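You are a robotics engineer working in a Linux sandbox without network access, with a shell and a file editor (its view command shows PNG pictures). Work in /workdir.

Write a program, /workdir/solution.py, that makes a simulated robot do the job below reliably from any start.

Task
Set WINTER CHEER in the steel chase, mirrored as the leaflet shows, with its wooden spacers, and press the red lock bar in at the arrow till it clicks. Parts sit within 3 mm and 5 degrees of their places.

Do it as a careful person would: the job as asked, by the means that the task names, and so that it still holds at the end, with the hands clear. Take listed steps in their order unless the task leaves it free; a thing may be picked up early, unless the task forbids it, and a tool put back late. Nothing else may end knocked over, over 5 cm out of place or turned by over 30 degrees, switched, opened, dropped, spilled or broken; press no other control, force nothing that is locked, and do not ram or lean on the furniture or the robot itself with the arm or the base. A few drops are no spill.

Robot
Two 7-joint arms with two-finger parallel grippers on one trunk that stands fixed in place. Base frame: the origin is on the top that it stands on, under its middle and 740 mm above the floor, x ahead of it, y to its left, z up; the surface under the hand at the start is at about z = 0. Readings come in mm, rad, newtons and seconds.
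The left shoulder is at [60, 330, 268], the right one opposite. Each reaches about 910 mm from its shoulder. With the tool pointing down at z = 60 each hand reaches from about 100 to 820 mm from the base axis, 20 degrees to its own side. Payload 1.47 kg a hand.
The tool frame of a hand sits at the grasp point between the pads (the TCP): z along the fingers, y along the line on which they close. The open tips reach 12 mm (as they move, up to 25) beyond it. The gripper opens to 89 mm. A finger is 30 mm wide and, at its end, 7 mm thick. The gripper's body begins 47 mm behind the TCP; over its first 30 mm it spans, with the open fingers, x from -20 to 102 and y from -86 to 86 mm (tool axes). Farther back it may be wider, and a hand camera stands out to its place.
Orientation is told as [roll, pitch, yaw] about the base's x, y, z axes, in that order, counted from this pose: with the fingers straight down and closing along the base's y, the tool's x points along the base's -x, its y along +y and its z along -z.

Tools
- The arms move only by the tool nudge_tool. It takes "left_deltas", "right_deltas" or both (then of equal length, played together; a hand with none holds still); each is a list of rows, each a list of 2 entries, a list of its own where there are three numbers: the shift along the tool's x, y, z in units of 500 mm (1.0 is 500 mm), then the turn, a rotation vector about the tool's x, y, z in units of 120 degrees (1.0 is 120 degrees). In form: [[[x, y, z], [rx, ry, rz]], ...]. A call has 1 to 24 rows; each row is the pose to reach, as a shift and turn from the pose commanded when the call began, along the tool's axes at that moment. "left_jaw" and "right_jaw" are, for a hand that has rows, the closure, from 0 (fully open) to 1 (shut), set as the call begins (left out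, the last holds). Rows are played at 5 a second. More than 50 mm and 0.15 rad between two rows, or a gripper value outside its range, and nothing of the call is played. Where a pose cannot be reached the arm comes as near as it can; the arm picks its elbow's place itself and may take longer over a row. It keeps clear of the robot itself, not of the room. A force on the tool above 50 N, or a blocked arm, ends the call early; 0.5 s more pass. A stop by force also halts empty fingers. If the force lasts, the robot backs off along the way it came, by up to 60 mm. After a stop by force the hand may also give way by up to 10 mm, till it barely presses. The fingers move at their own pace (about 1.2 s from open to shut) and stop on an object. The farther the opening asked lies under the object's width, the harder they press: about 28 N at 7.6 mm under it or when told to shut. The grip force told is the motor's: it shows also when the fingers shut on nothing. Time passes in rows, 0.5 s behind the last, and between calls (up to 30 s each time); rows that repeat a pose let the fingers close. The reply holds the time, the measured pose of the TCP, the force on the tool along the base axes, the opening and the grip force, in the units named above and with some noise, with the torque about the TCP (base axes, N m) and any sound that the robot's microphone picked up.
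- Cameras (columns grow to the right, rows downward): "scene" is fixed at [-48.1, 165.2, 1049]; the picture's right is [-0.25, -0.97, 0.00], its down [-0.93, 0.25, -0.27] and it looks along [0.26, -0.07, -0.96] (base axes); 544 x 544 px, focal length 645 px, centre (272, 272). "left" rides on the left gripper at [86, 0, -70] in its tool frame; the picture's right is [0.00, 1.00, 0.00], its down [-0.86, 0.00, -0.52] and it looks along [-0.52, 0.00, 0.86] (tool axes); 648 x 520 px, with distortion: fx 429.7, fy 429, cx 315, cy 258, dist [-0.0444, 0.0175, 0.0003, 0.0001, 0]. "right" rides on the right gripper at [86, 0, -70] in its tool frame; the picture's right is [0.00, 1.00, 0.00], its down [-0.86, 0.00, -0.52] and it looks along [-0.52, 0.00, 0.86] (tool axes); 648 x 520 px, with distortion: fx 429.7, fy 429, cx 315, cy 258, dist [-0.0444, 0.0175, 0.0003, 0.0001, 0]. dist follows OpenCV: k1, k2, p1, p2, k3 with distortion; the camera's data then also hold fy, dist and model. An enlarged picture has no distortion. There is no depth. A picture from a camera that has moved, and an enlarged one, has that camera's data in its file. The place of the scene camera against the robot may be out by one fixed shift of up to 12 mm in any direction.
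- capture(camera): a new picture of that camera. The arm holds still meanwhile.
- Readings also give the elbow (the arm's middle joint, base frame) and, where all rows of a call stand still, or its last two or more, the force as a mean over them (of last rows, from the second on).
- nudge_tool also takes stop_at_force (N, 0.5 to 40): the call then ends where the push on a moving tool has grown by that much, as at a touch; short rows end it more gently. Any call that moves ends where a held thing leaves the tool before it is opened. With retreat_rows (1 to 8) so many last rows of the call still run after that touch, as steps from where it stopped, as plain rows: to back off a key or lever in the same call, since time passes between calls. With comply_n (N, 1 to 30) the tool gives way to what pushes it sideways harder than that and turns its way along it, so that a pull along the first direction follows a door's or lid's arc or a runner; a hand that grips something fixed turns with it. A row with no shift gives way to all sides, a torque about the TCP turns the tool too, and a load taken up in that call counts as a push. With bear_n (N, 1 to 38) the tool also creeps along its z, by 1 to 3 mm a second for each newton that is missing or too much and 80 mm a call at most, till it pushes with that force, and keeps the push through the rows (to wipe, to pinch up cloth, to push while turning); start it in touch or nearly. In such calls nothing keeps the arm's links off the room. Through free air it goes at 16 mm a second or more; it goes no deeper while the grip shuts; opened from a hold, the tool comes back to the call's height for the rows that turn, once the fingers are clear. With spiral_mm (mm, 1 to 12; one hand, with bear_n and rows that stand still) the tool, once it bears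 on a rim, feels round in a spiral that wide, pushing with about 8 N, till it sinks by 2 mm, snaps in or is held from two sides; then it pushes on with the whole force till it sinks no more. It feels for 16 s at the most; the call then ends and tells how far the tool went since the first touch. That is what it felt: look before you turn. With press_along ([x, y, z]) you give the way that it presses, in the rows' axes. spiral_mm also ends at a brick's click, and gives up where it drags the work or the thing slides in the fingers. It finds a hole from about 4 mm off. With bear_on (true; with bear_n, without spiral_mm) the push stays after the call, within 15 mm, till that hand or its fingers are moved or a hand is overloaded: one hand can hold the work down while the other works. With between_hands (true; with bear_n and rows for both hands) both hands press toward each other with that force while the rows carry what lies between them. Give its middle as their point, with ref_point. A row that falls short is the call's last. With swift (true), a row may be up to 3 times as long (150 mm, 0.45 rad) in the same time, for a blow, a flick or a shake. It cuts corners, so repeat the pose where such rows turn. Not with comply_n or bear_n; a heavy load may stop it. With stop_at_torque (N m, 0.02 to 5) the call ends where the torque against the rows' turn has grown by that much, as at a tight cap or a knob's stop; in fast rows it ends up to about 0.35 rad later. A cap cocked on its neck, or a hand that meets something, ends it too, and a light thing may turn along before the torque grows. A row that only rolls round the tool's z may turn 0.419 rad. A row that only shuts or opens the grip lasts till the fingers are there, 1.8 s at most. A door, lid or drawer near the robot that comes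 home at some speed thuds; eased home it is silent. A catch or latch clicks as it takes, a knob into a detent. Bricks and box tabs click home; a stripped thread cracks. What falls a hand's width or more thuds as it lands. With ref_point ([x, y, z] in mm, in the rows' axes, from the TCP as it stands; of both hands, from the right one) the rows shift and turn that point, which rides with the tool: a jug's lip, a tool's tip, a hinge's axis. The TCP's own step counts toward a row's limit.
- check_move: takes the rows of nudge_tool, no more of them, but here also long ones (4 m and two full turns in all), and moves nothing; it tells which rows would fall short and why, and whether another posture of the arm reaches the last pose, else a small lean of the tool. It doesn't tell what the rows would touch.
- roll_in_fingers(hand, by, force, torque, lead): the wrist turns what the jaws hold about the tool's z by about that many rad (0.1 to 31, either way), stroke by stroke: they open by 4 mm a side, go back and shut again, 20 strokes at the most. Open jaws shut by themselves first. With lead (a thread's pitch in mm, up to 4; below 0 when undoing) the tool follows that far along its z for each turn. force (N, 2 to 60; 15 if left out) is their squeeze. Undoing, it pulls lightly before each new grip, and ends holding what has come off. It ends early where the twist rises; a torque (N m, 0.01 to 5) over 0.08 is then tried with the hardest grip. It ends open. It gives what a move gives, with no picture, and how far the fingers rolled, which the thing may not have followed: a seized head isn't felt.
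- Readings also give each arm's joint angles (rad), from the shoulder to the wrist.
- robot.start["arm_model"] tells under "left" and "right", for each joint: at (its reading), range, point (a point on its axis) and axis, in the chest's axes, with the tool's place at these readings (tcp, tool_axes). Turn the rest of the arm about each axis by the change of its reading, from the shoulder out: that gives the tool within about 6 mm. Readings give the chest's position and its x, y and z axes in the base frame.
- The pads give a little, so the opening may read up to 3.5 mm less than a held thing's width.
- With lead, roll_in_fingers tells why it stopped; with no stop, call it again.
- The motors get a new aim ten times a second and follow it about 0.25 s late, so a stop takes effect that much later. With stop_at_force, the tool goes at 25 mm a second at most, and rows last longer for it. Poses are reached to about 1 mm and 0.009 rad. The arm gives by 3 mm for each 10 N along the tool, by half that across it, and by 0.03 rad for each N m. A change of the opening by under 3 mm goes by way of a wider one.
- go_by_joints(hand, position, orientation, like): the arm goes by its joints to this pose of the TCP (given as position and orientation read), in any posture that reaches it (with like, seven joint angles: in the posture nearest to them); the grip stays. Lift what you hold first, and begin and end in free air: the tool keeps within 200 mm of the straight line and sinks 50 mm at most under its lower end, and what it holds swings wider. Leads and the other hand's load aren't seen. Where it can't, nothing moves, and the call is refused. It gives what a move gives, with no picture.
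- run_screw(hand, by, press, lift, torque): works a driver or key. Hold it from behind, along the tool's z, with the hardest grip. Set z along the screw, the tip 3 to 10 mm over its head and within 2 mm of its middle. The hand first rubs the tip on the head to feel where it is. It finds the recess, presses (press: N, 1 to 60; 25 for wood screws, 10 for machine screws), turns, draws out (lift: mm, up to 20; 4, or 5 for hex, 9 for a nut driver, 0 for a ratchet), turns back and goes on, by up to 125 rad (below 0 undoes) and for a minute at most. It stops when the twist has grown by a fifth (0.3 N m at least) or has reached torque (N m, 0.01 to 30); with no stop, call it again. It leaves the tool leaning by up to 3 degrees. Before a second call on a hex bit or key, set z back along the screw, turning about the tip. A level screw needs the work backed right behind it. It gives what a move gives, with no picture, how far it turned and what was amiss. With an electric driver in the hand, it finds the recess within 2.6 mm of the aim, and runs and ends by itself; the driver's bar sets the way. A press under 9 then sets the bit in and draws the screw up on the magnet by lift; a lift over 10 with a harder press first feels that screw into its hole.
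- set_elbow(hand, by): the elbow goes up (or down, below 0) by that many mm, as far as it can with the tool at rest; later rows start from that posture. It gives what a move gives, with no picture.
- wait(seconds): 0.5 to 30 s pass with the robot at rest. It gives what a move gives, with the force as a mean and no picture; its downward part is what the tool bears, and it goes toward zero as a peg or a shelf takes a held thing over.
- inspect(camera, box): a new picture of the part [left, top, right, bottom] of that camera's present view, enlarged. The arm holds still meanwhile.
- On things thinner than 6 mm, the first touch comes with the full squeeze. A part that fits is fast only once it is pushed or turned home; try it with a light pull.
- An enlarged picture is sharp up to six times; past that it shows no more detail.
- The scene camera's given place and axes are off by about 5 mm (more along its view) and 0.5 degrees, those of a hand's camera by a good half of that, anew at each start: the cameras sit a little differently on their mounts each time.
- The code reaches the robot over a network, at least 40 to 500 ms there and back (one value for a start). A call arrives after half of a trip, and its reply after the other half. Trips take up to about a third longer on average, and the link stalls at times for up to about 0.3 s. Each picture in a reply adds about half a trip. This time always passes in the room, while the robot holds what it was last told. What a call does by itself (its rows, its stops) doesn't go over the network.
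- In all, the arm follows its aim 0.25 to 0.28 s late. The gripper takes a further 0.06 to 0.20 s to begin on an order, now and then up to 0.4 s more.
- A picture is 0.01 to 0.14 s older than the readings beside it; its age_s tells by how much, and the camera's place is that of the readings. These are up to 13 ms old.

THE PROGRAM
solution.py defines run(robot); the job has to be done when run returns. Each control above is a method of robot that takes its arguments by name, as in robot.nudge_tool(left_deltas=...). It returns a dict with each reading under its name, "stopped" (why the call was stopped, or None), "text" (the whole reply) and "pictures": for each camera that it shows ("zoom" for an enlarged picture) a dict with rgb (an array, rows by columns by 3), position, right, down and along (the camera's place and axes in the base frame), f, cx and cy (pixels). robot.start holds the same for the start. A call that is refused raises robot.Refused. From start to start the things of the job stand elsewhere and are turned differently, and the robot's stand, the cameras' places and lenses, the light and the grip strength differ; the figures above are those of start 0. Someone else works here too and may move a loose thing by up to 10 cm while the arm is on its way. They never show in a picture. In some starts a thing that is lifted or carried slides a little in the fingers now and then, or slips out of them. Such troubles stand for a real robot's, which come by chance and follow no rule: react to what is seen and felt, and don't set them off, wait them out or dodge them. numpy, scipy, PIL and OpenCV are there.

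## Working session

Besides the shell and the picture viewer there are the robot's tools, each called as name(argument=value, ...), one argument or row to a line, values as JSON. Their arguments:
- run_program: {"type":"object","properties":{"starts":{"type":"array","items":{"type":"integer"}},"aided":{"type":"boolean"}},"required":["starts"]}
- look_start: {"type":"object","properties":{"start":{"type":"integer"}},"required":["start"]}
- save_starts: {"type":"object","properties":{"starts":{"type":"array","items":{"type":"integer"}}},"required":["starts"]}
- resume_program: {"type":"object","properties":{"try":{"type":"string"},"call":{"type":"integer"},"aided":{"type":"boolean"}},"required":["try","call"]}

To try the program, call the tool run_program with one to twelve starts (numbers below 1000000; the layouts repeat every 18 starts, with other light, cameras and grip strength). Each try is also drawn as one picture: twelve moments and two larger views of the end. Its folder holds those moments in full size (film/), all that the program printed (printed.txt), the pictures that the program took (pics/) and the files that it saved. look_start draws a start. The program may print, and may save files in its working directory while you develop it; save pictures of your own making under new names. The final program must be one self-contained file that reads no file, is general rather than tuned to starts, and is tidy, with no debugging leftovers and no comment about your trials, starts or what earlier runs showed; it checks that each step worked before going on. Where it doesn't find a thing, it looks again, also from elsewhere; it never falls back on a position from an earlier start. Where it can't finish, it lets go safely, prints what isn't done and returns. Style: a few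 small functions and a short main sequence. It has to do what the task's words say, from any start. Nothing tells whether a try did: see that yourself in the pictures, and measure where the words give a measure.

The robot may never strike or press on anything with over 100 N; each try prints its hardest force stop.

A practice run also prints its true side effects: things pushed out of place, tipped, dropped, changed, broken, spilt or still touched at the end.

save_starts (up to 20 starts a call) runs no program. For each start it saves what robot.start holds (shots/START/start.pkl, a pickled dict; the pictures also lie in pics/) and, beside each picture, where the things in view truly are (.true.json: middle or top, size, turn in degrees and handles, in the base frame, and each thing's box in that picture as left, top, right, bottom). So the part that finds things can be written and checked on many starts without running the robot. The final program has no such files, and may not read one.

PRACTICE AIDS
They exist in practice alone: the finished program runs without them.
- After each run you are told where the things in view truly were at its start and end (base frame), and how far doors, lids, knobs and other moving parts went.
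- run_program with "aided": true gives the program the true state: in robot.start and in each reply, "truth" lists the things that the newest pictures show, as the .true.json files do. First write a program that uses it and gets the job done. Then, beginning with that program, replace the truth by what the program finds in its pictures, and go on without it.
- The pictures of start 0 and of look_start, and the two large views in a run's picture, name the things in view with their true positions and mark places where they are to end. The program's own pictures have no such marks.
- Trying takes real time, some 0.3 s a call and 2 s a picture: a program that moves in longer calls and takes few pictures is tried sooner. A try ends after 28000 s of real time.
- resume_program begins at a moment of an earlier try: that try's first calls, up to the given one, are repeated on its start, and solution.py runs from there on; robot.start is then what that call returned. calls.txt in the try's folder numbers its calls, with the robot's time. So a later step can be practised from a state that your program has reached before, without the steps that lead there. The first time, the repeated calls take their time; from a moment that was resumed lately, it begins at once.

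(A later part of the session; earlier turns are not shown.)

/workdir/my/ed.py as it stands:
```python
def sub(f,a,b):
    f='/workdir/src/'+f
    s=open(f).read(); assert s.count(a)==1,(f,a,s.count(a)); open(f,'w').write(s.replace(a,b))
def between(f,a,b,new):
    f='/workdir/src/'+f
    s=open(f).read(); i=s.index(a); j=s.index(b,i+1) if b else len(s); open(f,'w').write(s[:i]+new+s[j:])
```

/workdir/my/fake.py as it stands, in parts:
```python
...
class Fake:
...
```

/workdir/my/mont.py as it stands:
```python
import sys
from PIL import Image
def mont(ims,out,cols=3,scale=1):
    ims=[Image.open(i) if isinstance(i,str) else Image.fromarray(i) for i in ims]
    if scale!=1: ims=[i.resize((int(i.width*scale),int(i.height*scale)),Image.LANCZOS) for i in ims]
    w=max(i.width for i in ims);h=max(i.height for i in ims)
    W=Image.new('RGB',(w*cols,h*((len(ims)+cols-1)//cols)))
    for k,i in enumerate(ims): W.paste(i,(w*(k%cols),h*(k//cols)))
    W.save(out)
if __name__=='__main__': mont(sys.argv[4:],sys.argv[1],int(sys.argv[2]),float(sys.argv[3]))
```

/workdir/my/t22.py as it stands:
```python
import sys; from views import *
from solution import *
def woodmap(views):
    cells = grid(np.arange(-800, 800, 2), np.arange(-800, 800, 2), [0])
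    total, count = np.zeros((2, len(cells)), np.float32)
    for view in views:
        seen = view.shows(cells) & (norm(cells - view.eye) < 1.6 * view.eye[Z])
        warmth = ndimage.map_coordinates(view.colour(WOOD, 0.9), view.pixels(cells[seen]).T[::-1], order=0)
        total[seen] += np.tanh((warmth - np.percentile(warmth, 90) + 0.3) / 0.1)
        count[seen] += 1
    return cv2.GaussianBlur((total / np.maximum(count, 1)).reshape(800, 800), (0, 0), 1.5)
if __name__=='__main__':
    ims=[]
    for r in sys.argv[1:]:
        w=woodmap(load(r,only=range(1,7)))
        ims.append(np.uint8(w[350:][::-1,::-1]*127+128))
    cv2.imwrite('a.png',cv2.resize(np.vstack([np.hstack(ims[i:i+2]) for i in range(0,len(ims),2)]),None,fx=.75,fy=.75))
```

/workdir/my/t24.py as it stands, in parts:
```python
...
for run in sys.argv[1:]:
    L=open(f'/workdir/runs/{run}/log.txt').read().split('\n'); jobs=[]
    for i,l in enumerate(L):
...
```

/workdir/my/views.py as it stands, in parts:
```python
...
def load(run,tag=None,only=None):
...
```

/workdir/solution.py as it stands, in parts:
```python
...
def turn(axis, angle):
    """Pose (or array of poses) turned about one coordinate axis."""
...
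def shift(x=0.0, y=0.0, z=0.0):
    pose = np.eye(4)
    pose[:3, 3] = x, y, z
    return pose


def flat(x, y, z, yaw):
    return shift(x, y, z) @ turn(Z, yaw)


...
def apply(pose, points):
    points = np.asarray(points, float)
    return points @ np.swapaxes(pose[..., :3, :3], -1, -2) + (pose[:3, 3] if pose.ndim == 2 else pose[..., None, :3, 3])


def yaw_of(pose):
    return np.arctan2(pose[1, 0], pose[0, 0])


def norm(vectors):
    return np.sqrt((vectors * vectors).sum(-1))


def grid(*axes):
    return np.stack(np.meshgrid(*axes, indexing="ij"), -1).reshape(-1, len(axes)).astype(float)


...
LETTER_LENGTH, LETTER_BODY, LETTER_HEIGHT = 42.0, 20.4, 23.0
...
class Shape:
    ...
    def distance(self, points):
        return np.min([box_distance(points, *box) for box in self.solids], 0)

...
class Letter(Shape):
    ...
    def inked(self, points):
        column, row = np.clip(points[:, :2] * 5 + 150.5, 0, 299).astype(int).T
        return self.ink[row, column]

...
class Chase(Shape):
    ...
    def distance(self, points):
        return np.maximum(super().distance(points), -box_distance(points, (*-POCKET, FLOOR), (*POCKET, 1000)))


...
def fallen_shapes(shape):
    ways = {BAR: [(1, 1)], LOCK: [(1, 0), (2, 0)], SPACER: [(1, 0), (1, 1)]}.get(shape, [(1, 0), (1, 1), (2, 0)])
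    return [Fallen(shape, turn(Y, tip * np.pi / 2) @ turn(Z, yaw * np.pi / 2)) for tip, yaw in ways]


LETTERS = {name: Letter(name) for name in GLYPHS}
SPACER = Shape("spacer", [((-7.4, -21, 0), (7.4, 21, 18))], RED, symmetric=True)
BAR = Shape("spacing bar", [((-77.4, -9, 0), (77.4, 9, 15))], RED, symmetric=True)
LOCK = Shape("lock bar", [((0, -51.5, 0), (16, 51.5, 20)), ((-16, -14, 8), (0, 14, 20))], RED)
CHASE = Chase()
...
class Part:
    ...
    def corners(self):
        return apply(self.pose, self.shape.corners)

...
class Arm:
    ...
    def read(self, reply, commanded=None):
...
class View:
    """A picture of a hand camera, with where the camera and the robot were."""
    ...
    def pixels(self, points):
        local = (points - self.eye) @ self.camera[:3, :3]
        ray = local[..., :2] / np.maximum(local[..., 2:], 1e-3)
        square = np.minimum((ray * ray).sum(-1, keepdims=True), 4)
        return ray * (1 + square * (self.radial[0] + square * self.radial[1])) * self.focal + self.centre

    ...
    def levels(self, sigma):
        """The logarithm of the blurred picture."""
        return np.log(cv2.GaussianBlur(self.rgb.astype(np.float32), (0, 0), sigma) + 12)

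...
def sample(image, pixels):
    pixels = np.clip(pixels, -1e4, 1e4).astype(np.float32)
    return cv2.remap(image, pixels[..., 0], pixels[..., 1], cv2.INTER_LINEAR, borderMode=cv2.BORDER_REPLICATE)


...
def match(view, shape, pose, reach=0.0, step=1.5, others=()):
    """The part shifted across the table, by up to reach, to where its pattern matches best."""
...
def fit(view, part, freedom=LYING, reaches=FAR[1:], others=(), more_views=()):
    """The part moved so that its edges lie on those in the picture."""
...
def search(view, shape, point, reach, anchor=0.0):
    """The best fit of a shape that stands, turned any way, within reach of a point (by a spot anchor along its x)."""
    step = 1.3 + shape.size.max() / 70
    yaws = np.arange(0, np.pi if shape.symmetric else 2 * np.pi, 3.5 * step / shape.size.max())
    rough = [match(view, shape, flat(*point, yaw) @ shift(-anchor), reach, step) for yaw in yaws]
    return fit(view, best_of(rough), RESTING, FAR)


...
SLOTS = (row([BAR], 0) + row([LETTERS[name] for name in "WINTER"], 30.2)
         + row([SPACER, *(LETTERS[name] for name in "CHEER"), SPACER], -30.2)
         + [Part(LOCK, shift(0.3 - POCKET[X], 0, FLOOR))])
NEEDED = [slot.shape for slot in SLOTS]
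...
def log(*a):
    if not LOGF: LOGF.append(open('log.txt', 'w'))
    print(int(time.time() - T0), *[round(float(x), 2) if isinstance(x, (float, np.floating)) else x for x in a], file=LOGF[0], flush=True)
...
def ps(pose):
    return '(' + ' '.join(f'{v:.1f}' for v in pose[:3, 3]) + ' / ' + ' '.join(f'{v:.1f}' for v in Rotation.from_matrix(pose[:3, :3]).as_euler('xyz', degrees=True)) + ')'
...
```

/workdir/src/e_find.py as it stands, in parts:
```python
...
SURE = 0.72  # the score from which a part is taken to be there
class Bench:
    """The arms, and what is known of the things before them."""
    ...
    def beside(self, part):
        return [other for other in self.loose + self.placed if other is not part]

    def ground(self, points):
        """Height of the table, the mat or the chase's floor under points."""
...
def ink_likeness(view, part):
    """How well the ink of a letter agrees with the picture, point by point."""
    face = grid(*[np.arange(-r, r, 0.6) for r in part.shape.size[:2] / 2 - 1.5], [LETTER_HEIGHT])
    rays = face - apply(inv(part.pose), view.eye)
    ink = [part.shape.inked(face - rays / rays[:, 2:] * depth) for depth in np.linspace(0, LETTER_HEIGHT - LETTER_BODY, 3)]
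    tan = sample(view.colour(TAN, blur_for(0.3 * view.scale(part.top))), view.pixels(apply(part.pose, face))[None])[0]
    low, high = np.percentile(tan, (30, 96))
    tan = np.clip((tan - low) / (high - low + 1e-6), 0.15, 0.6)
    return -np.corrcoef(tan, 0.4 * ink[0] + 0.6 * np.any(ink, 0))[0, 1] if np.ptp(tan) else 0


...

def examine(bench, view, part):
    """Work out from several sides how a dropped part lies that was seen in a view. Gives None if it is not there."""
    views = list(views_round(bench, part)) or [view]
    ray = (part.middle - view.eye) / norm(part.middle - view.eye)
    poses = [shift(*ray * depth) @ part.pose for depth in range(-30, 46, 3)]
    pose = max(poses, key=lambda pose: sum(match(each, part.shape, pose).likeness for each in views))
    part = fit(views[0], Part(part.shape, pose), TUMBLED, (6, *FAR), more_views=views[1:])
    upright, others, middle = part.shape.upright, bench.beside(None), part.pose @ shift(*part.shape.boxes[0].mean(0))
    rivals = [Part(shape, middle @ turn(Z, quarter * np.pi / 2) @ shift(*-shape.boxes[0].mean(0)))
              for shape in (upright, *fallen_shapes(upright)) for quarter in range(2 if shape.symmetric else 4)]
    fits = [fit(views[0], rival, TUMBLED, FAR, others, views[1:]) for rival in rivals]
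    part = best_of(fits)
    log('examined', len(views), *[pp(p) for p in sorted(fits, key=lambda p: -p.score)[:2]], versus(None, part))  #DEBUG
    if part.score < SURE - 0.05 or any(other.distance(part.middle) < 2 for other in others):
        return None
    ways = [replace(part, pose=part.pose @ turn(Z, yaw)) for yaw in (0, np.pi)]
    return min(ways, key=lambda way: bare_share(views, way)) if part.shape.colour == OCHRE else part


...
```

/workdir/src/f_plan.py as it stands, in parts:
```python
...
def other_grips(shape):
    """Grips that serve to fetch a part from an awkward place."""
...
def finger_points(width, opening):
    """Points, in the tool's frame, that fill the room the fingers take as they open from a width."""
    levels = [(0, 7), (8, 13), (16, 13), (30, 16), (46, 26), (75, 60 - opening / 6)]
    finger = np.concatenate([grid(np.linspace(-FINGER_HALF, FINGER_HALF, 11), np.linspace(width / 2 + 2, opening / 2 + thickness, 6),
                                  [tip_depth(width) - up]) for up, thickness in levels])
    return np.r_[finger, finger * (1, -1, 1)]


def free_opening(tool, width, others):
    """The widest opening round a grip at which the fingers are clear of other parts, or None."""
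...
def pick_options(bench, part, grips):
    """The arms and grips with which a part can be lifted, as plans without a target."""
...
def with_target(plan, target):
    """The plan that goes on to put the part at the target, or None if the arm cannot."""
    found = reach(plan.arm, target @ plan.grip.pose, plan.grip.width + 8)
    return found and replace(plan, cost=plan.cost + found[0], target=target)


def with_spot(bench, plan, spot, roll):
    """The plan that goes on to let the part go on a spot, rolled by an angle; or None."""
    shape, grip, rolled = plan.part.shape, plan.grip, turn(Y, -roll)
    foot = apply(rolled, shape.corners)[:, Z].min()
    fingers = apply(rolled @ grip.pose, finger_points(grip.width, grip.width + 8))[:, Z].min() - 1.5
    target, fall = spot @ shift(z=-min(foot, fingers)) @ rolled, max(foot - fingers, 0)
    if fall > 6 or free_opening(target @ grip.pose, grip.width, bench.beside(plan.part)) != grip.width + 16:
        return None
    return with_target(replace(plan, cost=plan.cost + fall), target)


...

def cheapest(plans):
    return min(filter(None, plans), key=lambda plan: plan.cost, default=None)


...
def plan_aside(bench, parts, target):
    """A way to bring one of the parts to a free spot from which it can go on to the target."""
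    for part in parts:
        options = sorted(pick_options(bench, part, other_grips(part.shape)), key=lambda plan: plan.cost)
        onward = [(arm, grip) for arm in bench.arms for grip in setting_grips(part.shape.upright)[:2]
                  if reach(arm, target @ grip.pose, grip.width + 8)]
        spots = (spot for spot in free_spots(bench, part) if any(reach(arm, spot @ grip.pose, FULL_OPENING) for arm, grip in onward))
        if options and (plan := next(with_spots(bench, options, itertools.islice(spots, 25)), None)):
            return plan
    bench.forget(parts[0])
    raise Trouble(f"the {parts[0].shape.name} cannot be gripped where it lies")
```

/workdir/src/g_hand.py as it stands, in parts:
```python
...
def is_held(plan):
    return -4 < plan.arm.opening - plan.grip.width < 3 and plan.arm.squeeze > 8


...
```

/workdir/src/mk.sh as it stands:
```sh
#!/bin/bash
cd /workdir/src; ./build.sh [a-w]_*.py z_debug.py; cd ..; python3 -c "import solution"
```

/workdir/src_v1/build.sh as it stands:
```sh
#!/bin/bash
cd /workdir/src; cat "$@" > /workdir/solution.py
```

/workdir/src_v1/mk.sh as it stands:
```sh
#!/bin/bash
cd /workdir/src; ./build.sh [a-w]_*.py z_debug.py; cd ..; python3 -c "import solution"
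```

```bash
cd /workdir/my; cat > t26.py <<'E'
# rectified H faces
import sys,re,glob,os; from views import *
from solution import *
from mont import mont
def jobs(run,pat=r"confirm H\((.*?)\).*TRUE.*yaw (\S+) tilt 0"):
    L=open(f'/workdir/runs/{run}/log.txt').read().split('\n'); n=0
    for l in L:
        if re.match(r'\d+ view',l): n=int(l.split()[-1])
        m=re.search(pat,l)
        if m: yield n,[float(x) for x in m[1].replace('/','').split()],float(m[2])
def P(p):
    pose=shift(*p[:3]); pose[:3,:3]=Rotation.from_euler('xyz',p[3:],degrees=True).as_matrix(); return pose
if __name__=='__main__':
    out=[]
    for run in sorted(os.path.basename(r) for r in glob.glob('/workdir/runs/01[6-9]*')):
        J=list(jobs(run))
        if not J: continue
        V={v.d['n']:v for v in load(run,only=[j[0] for j in J])}
        for n,p,yaw in J:
            pose=P(p)
            if np.cos(np.radians(yaw)-yaw_of(pose))<0: pose=pose@turn(Z,np.pi)
            out.append((run,n,V[n].d,pose))
    pickle.dump(out,open('H.pkl','wb'))
E
python3 t26.py; cat >> views.py <<'E'
def mk(d):
    n=len(d['robot'])//2
    arm=types.SimpleNamespace(side=d['side'],camera_fix=d['fix'],tool=d['tool'],opening=d['opening'],spheres=lambda:d['robot'][:n],other=types.SimpleNamespace(spheres=lambda:d['robot'][n:]))
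    v=S.View(d['raw'],arm); v.d=d; return v
E
python3 - <<'E'
from views import *
from solution import *
from mont import mont
ims=[]
for run,n,d,pose in pickle.load(open('H.pkl','rb')):
    v=mk(d)
    g=grid(np.arange(24,-24,-.2),np.arange(-16,16,.2),[20.4])[:,[1,0,2]]
    im=sample(v.rgb,v.pixels(apply(pose,g)).reshape(240,160,2))
    for y in (5.4,-1.6): cv2.line(im,(0,int((24-y)*5)),(40,int((24-y)*5)),(0,255,0),1)
    cv2.putText(im,f'{run[1:3]}s{run[9:]}:{n}',(2,12),0,.4,(255,255,0),1)
    ims.append(im)
mont(ims,'a.png',10,1.0)
E
```

```text
(no output)
```

View /workdir/my/a.png

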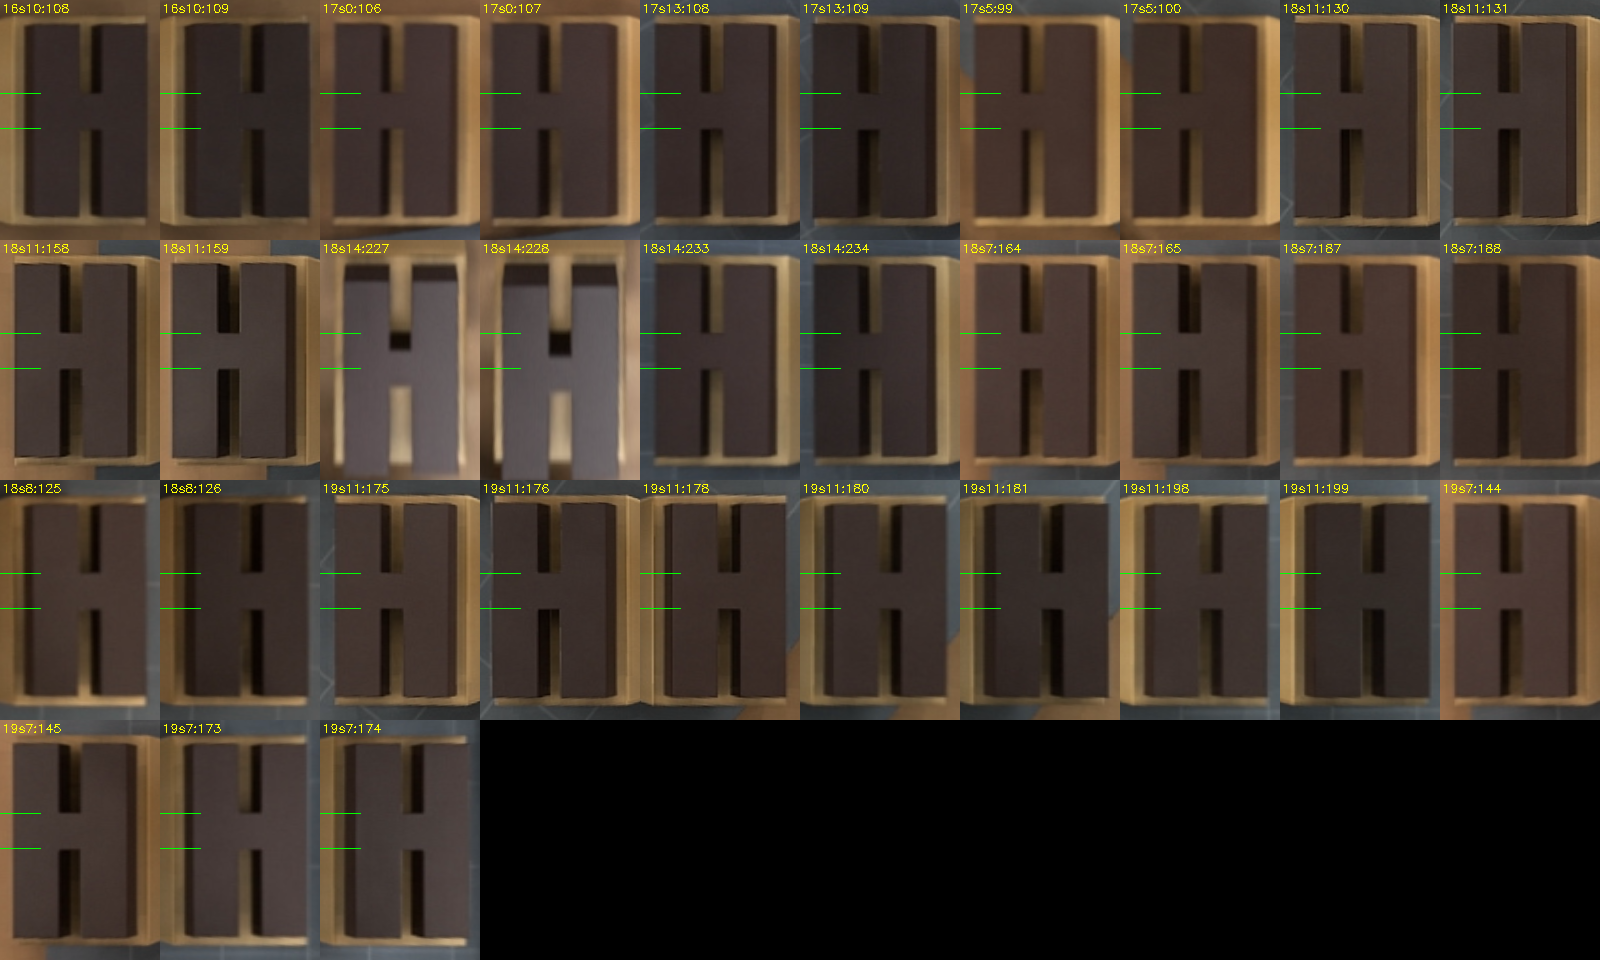

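```bash
cd /workdir/my; python3 - <<'E'
from ed import *
sub('e_find.py','''face = grid(*[np.arange(-r, r, 0.6) for r in part.shape.size[:2] / 2 - 1.5], [LETTER_HEIGHT])''','''face = grid(*[np.linspace(-r, r, round(r / 0.3)) for r in part.shape.size[:2] / 2 - 1.5], [LETTER_HEIGHT])''')
E
../src/mk.sh; cat > t27.py <<'E'
from views import *
from solution import *
for run,n,d,pose in pickle.load(open('H.pkl','rb')):
    v=mk(d)
    f=[fit(v,Part(LETTERS['H'],pose@turn(Z,a))) for a in (0,np.pi)]
    dev=[]
    for p in f:
        face=grid(np.arange(-12,12.1,.4),np.arange(-20,20.1,.4),[23])
        ink=np.all([p.shape.inked(face+(a,b,0)) for a in (-.5,.5) for b in (-.5,.5)],0)
        own=ink&~np.any([p.shape.inked(-face+(a,b,0)) for a in (-.5,.5) for b in (-.5,.5)],0)
        c=sample(v.levels(.9),v.pixels(apply(p.pose,face))[None])[0]
        dev.append(norm(c[own]-np.median(c[ink],0)).mean())
    print(run,n,*[f'{x:.2f}' for x in (ink_likeness(v,f[0])-ink_likeness(v,f[1]),f[0].score-f[1].score,*dev)])
E
python3 t27.py
```

```text
016_start10 108 0.07 0.05 0.03 0.59
016_start10 109 0.07 0.03 0.03 0.69
017_start0 106 0.08 0.04 0.02 0.60
017_start0 107 0.08 0.05 0.02 0.77
017_start13 108 0.07 0.03 0.02 1.01
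017_start13 109 0.07 0.03 0.04 1.19
017_start5 99 0.08 0.03 0.03 0.52
017_start5 100 0.08 0.04 0.03 0.64
018_start11 130 0.09 0.03 0.02 1.26
018_start11 131 0.08 0.05 0.03 1.48
018_start11 158 0.07 0.03 0.03 1.36
018_start11 159 0.06 0.04 0.04 1.55
018_start14 227 0.05 0.03 0.06 0.62
018_start14 228 0.04 0.01 0.09 0.59
018_start14 233 0.08 0.03 0.04 0.61
018_start14 234 0.08 0.03 0.05 0.73
018_start7 164 0.07 0.03 0.02 1.16
018_start7 165 0.06 0.02 0.03 1.51
018_start7 187 0.08 0.03 0.02 0.91
018_start7 188 0.08 0.04 0.03 0.76
018_start8 125 0.07 0.02 0.06 0.88
018_start8 126 0.07 0.04 0.04 1.05
019_start11 175 0.09 0.04 0.01 1.23
019_start11 176 0.06 0.03 0.03 1.48
019_start11 178 0.08 0.03 0.02 1.13
019_start11 180 0.08 0.03 0.01 1.06
019_start11 181 0.06 0.04 0.04 1.45
019_start11 198 0.07 0.02 0.02 1.03
019_start11 199 0.06 0.03 0.03 1.12
019_start7 144 0.07 0.03 0.02 1.36
019_start7 145 0.07 0.03 0.03 1.71
019_start7 173 0.07 0.04 0.06 0.79
019_start7 174 0.07 0.03 0.04 1.20
```

```bash
cd /workdir/my; cat fake.py; cat t25.py t23.py | head -70
```

```text
import sys,os; sys.path.insert(0,'/workdir'); sys.path.insert(0,'/workdir/my')
import solution as S, numpy as np, geo
from scipy.spatial.transform import Rotation
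class Fake:
    class Refused(Exception): pass
    def __init__(s,k): s.start=geo.start(k); s.r=dict(s.start)
    def go_by_joints(s,hand,position,orientation,like):
        s.r=dict(s.r); s.r[hand+'_position']=position; s.r[hand+'_orientation']=orientation; s.r[hand+'_joint angles']=like; return s.r
    def capture(s,camera): return s.start
if __name__=='__main__':
    os.chdir('/tmp')
    for side in ('left','right'):
        q=np.array([.3,-.5,.4,2,.3,1,.52]); T=S.link_poses(side,q)[6]; Q=S.postures(side,T)
        print(len(Q),abs(S.link_poses(side,Q)[6]-T).max(),abs(Q-q).max(1).min())
    for k in range(18):
        print(k,end=' '); S.log('start',k); S.run(Fake(k))
from views import *
a,b=load('012_start4',only=[52,53])
P=S.flat(346.2,-68.3,41.6,np.radians(-89.7)); p=S.relocate(a,S.Part(S.LETTERS['W'],P),S.HELD); hold=S.inv(a.tool)@p.pose
for dz in (0,-4,-8):
    q=S.relocate(b,S.Part(p.shape,b.tool@hold@S.shift(z=dz)),S.HELD); print(S.ps(S.inv(b.tool@hold)@q.pose),q.likeness,q.support)
from t22 import *
import glob,os
rim = prism_edges(grid((-1, 1), (-1, 1))[[0, 2, 3, 1]] * MAT_SIZE / 2, 0, 0, 20)
for r in sorted(glob.glob('/workdir/runs/01[267]*')):
    wood=woodmap(load(os.path.basename(r),only=range(1,7)))
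    c,m=find_border(wood, rim[:, 0], rim[:, 2], shift(340, -30), (130, 220), 0.02)
    sides=[]
    for n in ((1,0,0),(-1,0,0),(0,1,0),(0,-1,0)):
        k=rim[rim[:,2]@n>.5]; 
        ds=np.arange(-20,21); cs=[find_border(wood,k[:,0]+d*k[:,2],k[:,2],m,(0,0),0)[0] for d in ds]
        sides.append(ds[np.argmax(cs)] if max(cs)>.8 else np.nan)
    print(r[-11:],round(c,2),ps(m),np.array(sides), MAT_SIZE+np.reshape(sides,(2,2)).sum(1))
```

```bash
cd /workdir/my; python3 - <<'E'
from ed import *
between('f_plan.py','def with_spot(bench','def cheapest','''def rolled(plan, roll):
    """The plan that lets the part go just above the origin, rolled by an angle; or None if the fingers forbid it."""
    tipped, grip = turn(Y, -roll), plan.grip
    foot = apply(tipped, plan.part.shape.corners)[:, Z].min()
    fingers = apply(tipped @ grip.pose, finger_points(grip.width, grip.width + 8))[:, Z].min()
    fall, lean = max(foot - fingers + 1.5, 0), norm((tipped @ grip.pose)[:2, Z])
    return replace(plan, cost=plan.cost + fall + 2 * lean, target=shift(z=fall - foot) @ tipped) if fall < 6 else None


def with_spots(bench, plans, spots):
    """Yield the best of some plans for one spot after another. A fallen part is rolled past its tipping point if it can be."""
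    for roll in dict.fromkeys([plans[0].part.shape.roll, 0]):
        ways = sorted(filter(None, (rolled(plan, roll) for plan in plans)), key=lambda way: way.cost)[:16]
        for spot in spots:
            roomy = [way for way in ways if way.grip.width + 16 ==
                     free_opening(spot @ way.target @ way.grip.pose, way.grip.width, bench.beside(way.part))]
            if plan := cheapest(with_target(way, spot @ way.target) for way in roomy):
                yield plan


''')
sub('f_plan.py','''options = sorted(pick_options(bench, part, other_grips(part.shape)), key=lambda plan: plan.cost)''','''options = list(pick_options(bench, part, other_grips(part.shape)))''')
sub('f_plan.py','''itertools.islice(spots, 25)''','''list(itertools.islice(spots, 25))''')
sub('g_hand.py','''plan.grip.width < 3 and''','''plan.grip.width < 4.5 and''')
sub('e_find.py','''def examine(bench, view, part):''','''def is_borne(bench, part):
    """Whether a part rests on the ground or on other parts, rather than in the air or in the table."""
    height, edges = (part.corners[:, Z] - bench.ground(part.corners)).min(), apply(part.pose, part.shape.edges[:, 0])
    return height > -5 and (height < 6 or any(other.distance(edges).min() < 4 for other in bench.beside(None)))


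def examine(bench, view, part):''')
sub('e_find.py','''    if part.score < SURE - 0.05 or any(''','''    if part.score < SURE - 0.05 or not is_borne(bench, part) or any(''')
E
../src/mk.sh; cat > t28.py <<'E'
import time,pickle
from fake import *
from solution import *
os.chdir('/tmp')
b=Bench(Fake(14)); room,loose,_=pickle.load(open('/workdir/runs/019_start14/bench.pkl','rb')); vars(b.room).update(room)
by={s.name:s for s in (*LETTERS.values(),SPACER,BAR,LOCK,CHASE)}
base=[Part(by[n],p) for n,p in loose]
chase=[p for p in base if p.shape is CHASE][0]
for shape in dict.fromkeys(NEEDED):
    for f in fallen_shapes(shape):
        for x,y,yaw in ((305,16,-1.5),(305,-5,0)):
            part=Part(f,flat(x,y,0,yaw)); b.loose=[p for p in base if p.shape is CHASE or part.distance(p.corners).min()>15]+[part]
            t=time.time()
            try: p=plan_aside(b,[part],chase.pose@SLOTS[3].pose); print(shape.name,f.size.round(),p.arm.side,ps(p.grip.pose),ps(p.target),round(p.cost,1),round(time.time()-t,1))
            except Trouble as e: print(shape.name,f.size,e)
E
python3 t28.py
```

```text
spacing bar [ 15. 155.  18.] right (0.0 0.0 33.2 / 180.0 0.0 90.0) (304.2 16.0 0.0 / 0.0 0.0 90.6) 1.3 1.9
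spacing bar [ 15. 155.  18.] right (-0.0 -0.0 33.2 / -180.0 0.0 -90.0) (282.2 15.8 0.0 / 0.0 0.0 -179.4) 1.4 1.5
W [20. 42. 40.] right (8.2 0.0 41.6 / 180.0 -20.1 180.0) (304.0 38.0 6.8 / 0.0 -41.7 -89.4) 2.6 2.5
W [20. 42. 40.] right (0.0 -0.0 43.1 / 180.0 0.0 -0.0) (304.2 16.0 6.8 / 0.0 -41.7 -179.4) 2.6 2.4
W [20. 40. 42.] right (8.2 0.0 42.6 / 180.0 -20.1 180.0) (304.0 38.0 6.7 / 0.0 -40.8 90.6) 2.9 2.5
W [20. 40. 42.] right (8.2 -0.0 42.6 / 180.0 20.1 -0.0) (304.2 16.0 6.7 / 0.0 -40.8 90.6) 2.5 2.3
W [40. 42. 20.] right (-0.0 0.0 33.1 / 180.0 0.0 180.0) (304.0 38.0 0.0 / 0.0 0.0 -89.4) 1.0 5.3
W [40. 42. 20.] right (0.0 -0.0 33.1 / 180.0 0.0 -0.0) (304.0 38.0 0.0 / 0.0 0.0 -179.4) 1.2 5.7
I [20. 42. 14.] left (8.2 -0.0 30.9 / 180.0 20.1 -0.0) (282.0 37.8 10.2 / 0.0 -70.4 90.6) 8.2 2.9
I [20. 42. 14.] right (8.2 -0.0 30.9 / 180.0 20.1 -0.0) (304.2 16.0 10.2 / -0.0 -70.4 -89.4) 8.1 2.6
I [20. 14. 42.] right (8.6 0.0 43.6 / 180.0 -20.1 180.0) (304.0 38.0 6.7 / 0.0 -40.8 90.6) 2.9 2.9
I [20. 14. 42.] right (8.6 -0.0 43.6 / 180.0 20.1 -0.0) (304.2 16.0 6.7 / 0.0 -40.8 -179.4) 2.6 2.8
I [14. 42. 20.] left (8.2 -0.0 31.6 / 180.0 20.1 -0.0) (282.0 37.8 5.3 / 0.0 -49.4 -89.4) 4.4 3.1
I [14. 42. 20.] right (8.2 -0.0 31.6 / 180.0 20.1 -0.0) (304.2 16.0 5.3 / 0.0 -49.4 -89.4) 4.2 2.9
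N [20. 42. 26.] left (8.2 -0.0 34.6 / 180.0 20.1 -0.0) (282.0 37.8 8.1 / 0.0 -52.6 90.6) 3.7 3.1
N [20. 42. 26.] right (8.2 -0.0 34.6 / 180.0 20.1 -0.0) (304.0 38.0 8.1 / 0.0 -52.6 -179.4) 3.4 2.9
N [20. 26. 42.] right (8.6 0.0 43.5 / 180.0 -20.1 180.0) (304.0 38.0 6.7 / 0.0 -40.8 -89.4) 2.6 2.9
N [20. 26. 42.] left (8.6 -0.0 43.5 / 180.0 20.1 -0.0) (304.2 16.0 6.7 / -0.0 -40.8 0.6) 2.7 2.6
N [26. 42. 20.] left (8.2 -0.0 37.3 / 180.0 20.1 -0.0) (326.0 38.2 12.2 / 0.0 -67.2 90.6) 5.6 2.8
N [26. 42. 20.] left (8.2 -0.0 31.6 / 180.0 20.1 -0.0) (304.0 38.0 12.2 / 0.0 -67.2 90.6) 5.6 2.9
T [20. 42. 24.] right (8.2 -0.0 33.3 / 180.0 20.1 -0.0) (326.0 38.2 8.4 / -0.0 -55.5 0.6) 4.3 2.9
T [20. 42. 24.] left (8.2 -0.0 33.3 / 180.0 20.1 -0.0) (304.2 16.0 8.4 / -0.0 -55.5 90.6) 3.9 2.9
T [20. 24. 42.] right (8.6 0.0 43.6 / 180.0 -20.1 180.0) (304.0 38.0 6.7 / 0.0 -40.8 90.6) 2.9 2.9
T [20. 24. 42.] right (8.6 -0.0 43.6 / 180.0 20.1 -0.0) (304.2 16.0 6.7 / 0.0 -40.8 -179.4) 2.6 2.8
T [24. 42. 20.] right (8.2 -0.0 31.6 / 180.0 20.1 -0.0) (304.0 38.0 10.7 / -0.0 -64.3 -89.4) 5.5 2.6
T [24. 42. 20.] left (8.2 -0.0 31.6 / 180.0 20.1 -0.0) (326.0 38.2 10.7 / 0.0 -64.3 90.6) 5.1 2.5
E [20. 42. 23.] right (8.2 -0.0 32.8 / 180.0 20.1 -0.0) (326.0 38.2 8.5 / 0.0 -56.8 -89.4) 4.3 2.7
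E [20. 42. 23.] left (8.2 -0.0 32.8 / 180.0 20.1 -0.0) (282.0 37.8 8.5 / 0.0 -56.8 0.6) 4.1 3.1
E [20. 23. 42.] right (8.6 0.0 43.6 / 180.0 -20.1 180.0) (304.0 38.0 6.7 / 0.0 -40.8 -179.4) 2.5 2.9
E [20. 23. 42.] right (8.6 -0.0 43.6 / 180.0 20.1 -0.0) (304.2 16.0 6.7 / 0.0 -40.8 -179.4) 2.6 2.9
E [23. 42. 20.] left (8.2 -0.0 37.3 / 180.0 20.1 -0.0) (326.0 38.2 10.1 / -0.0 -63.0 90.6) 4.9 3.2
E [23. 42. 20.] right (8.2 -0.0 37.3 / 180.0 20.1 -0.0) (304.0 38.0 10.1 / -0.0 -63.0 -89.4) 4.8 3.0
R [20. 42. 26.] left (8.2 -0.0 34.6 / 180.0 20.1 -0.0) (304.0 38.0 8.1 / 0.0 -52.7 -89.4) 3.9 3.0
R [20. 42. 26.] right (8.2 -0.0 34.6 / 180.0 20.1 -0.0) (304.0 38.0 8.1 / 0.0 -52.7 0.6) 3.6 2.6
R [20. 26. 42.] right (8.6 0.0 43.5 / 180.0 -20.1 180.0) (282.0 37.8 6.7 / 0.0 -40.8 -89.4) 2.6 2.7
R [20. 26. 42.] right (8.6 0.0 43.5 / 180.0 -20.1 180.0) (304.0 38.0 6.7 / 0.0 -40.8 -89.4) 2.7 2.5
R [26. 42. 20.] left (8.2 -0.0 37.3 / 180.0 20.1 -0.0) (304.0 38.0 12.1 / -0.0 -67.1 90.6) 5.6 2.7
R [26. 42. 20.] right (8.2 -0.0 37.3 / 180.0 20.1 -0.0) (304.0 38.0 12.1 / -0.0 -67.1 0.6) 5.8 2.6
spacer [18. 42. 15.] right (8.2 -0.0 31.7 / 180.0 20.1 -0.0) (282.0 37.8 8.3 / 0.0 -65.5 -89.4) 7.2 2.3
spacer [18. 42. 15.] right (8.2 -0.0 31.7 / 180.0 20.1 -0.0) (304.2 16.0 8.3 / 0.0 -65.5 -89.4) 6.8 2.3
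spacer [18. 15. 42.] right (8.6 0.0 43.7 / 180.0 -20.1 180.0) (326.0 38.2 5.6 / 0.0 -38.1 -179.4) 2.5 2.5
spacer [18. 15. 42.] right (8.6 -0.0 43.7 / 180.0 20.1 -0.0) (282.2 15.8 5.6 / 0.0 -38.1 -179.4) 2.6 2.4
C [20. 42. 26.] right (8.2 -0.0 34.4 / 180.0 20.1 -0.0) (304.0 38.0 8.1 / 0.0 -53.0 -89.4) 3.9 2.5
C [20. 42. 26.] right (8.2 -0.0 34.4 / 180.0 20.1 -0.0) (304.0 38.0 8.1 / 0.0 -53.0 0.6) 3.7 2.3
C [20. 26. 42.] right (8.6 0.0 43.5 / 180.0 -20.1 180.0) (304.0 38.0 6.7 / 0.0 -40.8 -89.4) 2.6 2.4
C [20. 26. 42.] right (8.6 -0.0 43.5 / 180.0 20.1 -0.0) (304.2 16.0 6.7 / 0.0 -40.8 90.6) 2.5 2.2
C [26. 42. 20.] left (8.2 -0.0 37.3 / 180.0 20.1 -0.0) (326.0 38.2 11.9 / 0.0 -66.8 90.6) 5.5 2.4
C [26. 42. 20.] left (8.2 -0.0 37.3 / 180.0 20.1 -0.0) (304.0 38.0 11.9 / 0.0 -66.8 90.6) 5.5 2.3
H [20. 42. 26.] right (8.2 -0.0 34.6 / 180.0 20.1 -0.0) (304.0 38.0 8.1 / 0.0 -52.6 -89.4) 3.9 2.2
H [20. 42. 26.] right (8.2 -0.0 34.6 / 180.0 20.1 -0.0) (304.2 16.0 8.1 / 0.0 -52.6 0.6) 3.6 2.2
H [20. 26. 42.] right (8.6 0.0 43.5 / 180.0 -20.1 180.0) (304.0 38.0 6.7 / 0.0 -40.8 -89.4) 2.6 2.4
H [20. 26. 42.] right (8.6 -0.0 43.5 / 180.0 20.1 -0.0) (304.2 16.0 6.7 / 0.0 -40.8 -179.4) 2.6 2.4
H [26. 42. 20.] left (8.2 -0.0 37.3 / 180.0 20.1 -0.0) (326.0 38.2 12.2 / 0.0 -67.2 90.6) 5.6 2.6
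H [26. 42. 20.] right (8.2 -0.0 37.3 / 180.0 20.1 -0.0) (282.0 37.8 12.2 / 0.0 -67.2 -179.4) 5.2 2.5
lock bar [ 20. 103.  32.] right (12.6 -0.0 47.1 / 180.0 20.1 -0.0) (304.0 38.0 9.2 / 0.0 -66.2 -89.4) 5.8 3.1
lock bar [ 20. 103.  32.] left (12.6 -0.0 47.1 / 180.0 20.1 -0.0) (304.0 38.0 9.2 / 0.0 -66.2 90.6) 5.6 2.8
lock bar [ 32. 103.  20.] right (25.0 -0.0 31.5 / 180.0 0.0 -0.0) (304.0 38.0 6.4 / -0.0 -53.6 -89.4) 7.6 1.4
lock bar [ 32. 103.  20.] right (25.0 -0.0 31.5 / 180.0 0.0 -0.0) (304.0 38.0 6.4 / -0.0 -53.6 -89.4) 7.4 1.2
```

```bash
cd /workdir/my; python3 - <<'E'
from ed import *
sub('f_plan.py','''    return replace(plan, cost=plan.cost + fall + 2 * lean, target=shift(z=fall - foot) @ tipped) if fall < 6 else None
''','''    if fall > 6 or lean > 0.8:
        return None
    return replace(plan, cost=plan.cost + fall + 3 * lean, target=shift(z=fall - foot) @ tipped)
''')
E
../src/mk.sh; sed -i 's/for shape in dict.fromkeys(NEEDED)/for shape in (LETTERS["W"],LETTERS["I"],SPACER,LOCK)/' t28.py; python3 t28.py
```

```text
W [20. 42. 40.] right (8.2 0.0 41.6 / 180.0 -20.1 180.0) (282.0 37.8 6.8 / 0.0 -41.7 -89.4) 3.0 2.4
W [20. 42. 40.] right (15.4 0.0 37.5 / 180.0 -40.1 180.0) (304.2 16.0 6.8 / 0.0 -41.7 -89.4) 2.8 2.2
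W [20. 40. 42.] right (8.2 0.0 42.6 / 180.0 -20.1 180.0) (304.0 38.0 6.7 / 0.0 -40.8 -89.4) 2.9 2.3
W [20. 40. 42.] right (15.5 0.0 38.4 / 180.0 -40.1 180.0) (304.2 16.0 6.7 / 0.0 -40.8 -179.4) 2.7 2.2
W [40. 42. 20.] left (28.9 0.0 30.4 / 180.0 -40.1 180.0) (304.0 38.0 19.8 / -0.0 -78.1 90.6) 9.1 2.2
W [40. 42. 20.] left (28.9 0.0 30.4 / 180.0 -40.1 180.0) (304.0 38.0 19.8 / 0.0 -78.1 -179.4) 8.7 2.2
I [20. 42. 14.] right (8.2 -0.0 30.9 / 180.0 20.1 -0.0) (304.0 38.0 10.2 / -0.0 -70.4 -89.4) 9.2 2.0
I [20. 42. 14.] left (15.4 0.0 30.4 / 180.0 -40.1 180.0) (304.2 16.0 9.6 / 0.0 -70.4 -179.4) 8.9 1.9
I [20. 14. 42.] right (8.6 0.0 43.6 / 180.0 -20.1 180.0) (326.0 38.2 6.7 / 0.0 -40.8 -179.4) 3.0 2.1
I [20. 14. 42.] right (16.2 0.0 39.2 / 180.0 -40.1 180.0) (304.2 16.0 6.7 / 0.0 -40.8 -89.4) 2.7 2.0
I [14. 42. 20.] left (8.2 -0.0 31.6 / 180.0 20.1 -0.0) (304.0 38.0 5.3 / -0.0 -49.4 90.6) 4.8 2.2
I [14. 42. 20.] right (8.2 -0.0 31.6 / 180.0 20.1 -0.0) (304.2 16.0 5.3 / 0.0 -49.4 -179.4) 4.5 2.2
spacer [18. 42. 15.] right (8.2 -0.0 31.7 / 180.0 20.1 -0.0) (282.0 37.8 8.3 / 0.0 -65.5 -89.4) 7.9 2.2
spacer [18. 42. 15.] right (8.2 -0.0 31.7 / 180.0 20.1 -0.0) (304.2 16.0 8.3 / 0.0 -65.5 -89.4) 7.5 1.9
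spacer [18. 15. 42.] right (8.6 0.0 43.7 / 180.0 -20.1 180.0) (282.0 37.8 5.6 / -0.0 -38.1 90.6) 3.1 2.2
spacer [18. 15. 42.] right (8.6 -0.0 43.7 / 180.0 20.1 -0.0) (282.2 15.8 5.6 / 0.0 -38.1 0.6) 2.8 2.1
lock bar [ 20. 103.  32.] right (12.6 -0.0 47.1 / 180.0 20.1 -0.0) (304.0 38.0 9.2 / 0.0 -66.2 -89.4) 6.5 2.9
lock bar [ 20. 103.  32.] right (12.6 -0.0 47.1 / 180.0 20.1 -0.0) (304.2 16.0 9.2 / 0.0 -66.2 0.6) 6.4 2.8
lock bar [ 32. 103.  20.] right (0.0 0.0 39.8 / 180.0 0.0 90.0) (304.0 38.0 0.0 / 0.0 0.0 -89.4) 1.5 1.4
lock bar [ 32. 103.  20.] left (-0.0 -0.0 39.8 / -180.0 0.0 -90.0) (304.0 38.0 0.0 / 0.0 0.0 90.6) 1.6 1.3
```

```bash
cd /workdir/my; sed -i 's/fall > 6 or lean > 0.8:/fall > 6 or lean > 0.83:/' ../src/f_plan.py; ../src/mk.sh
```

```text
(no output)
```

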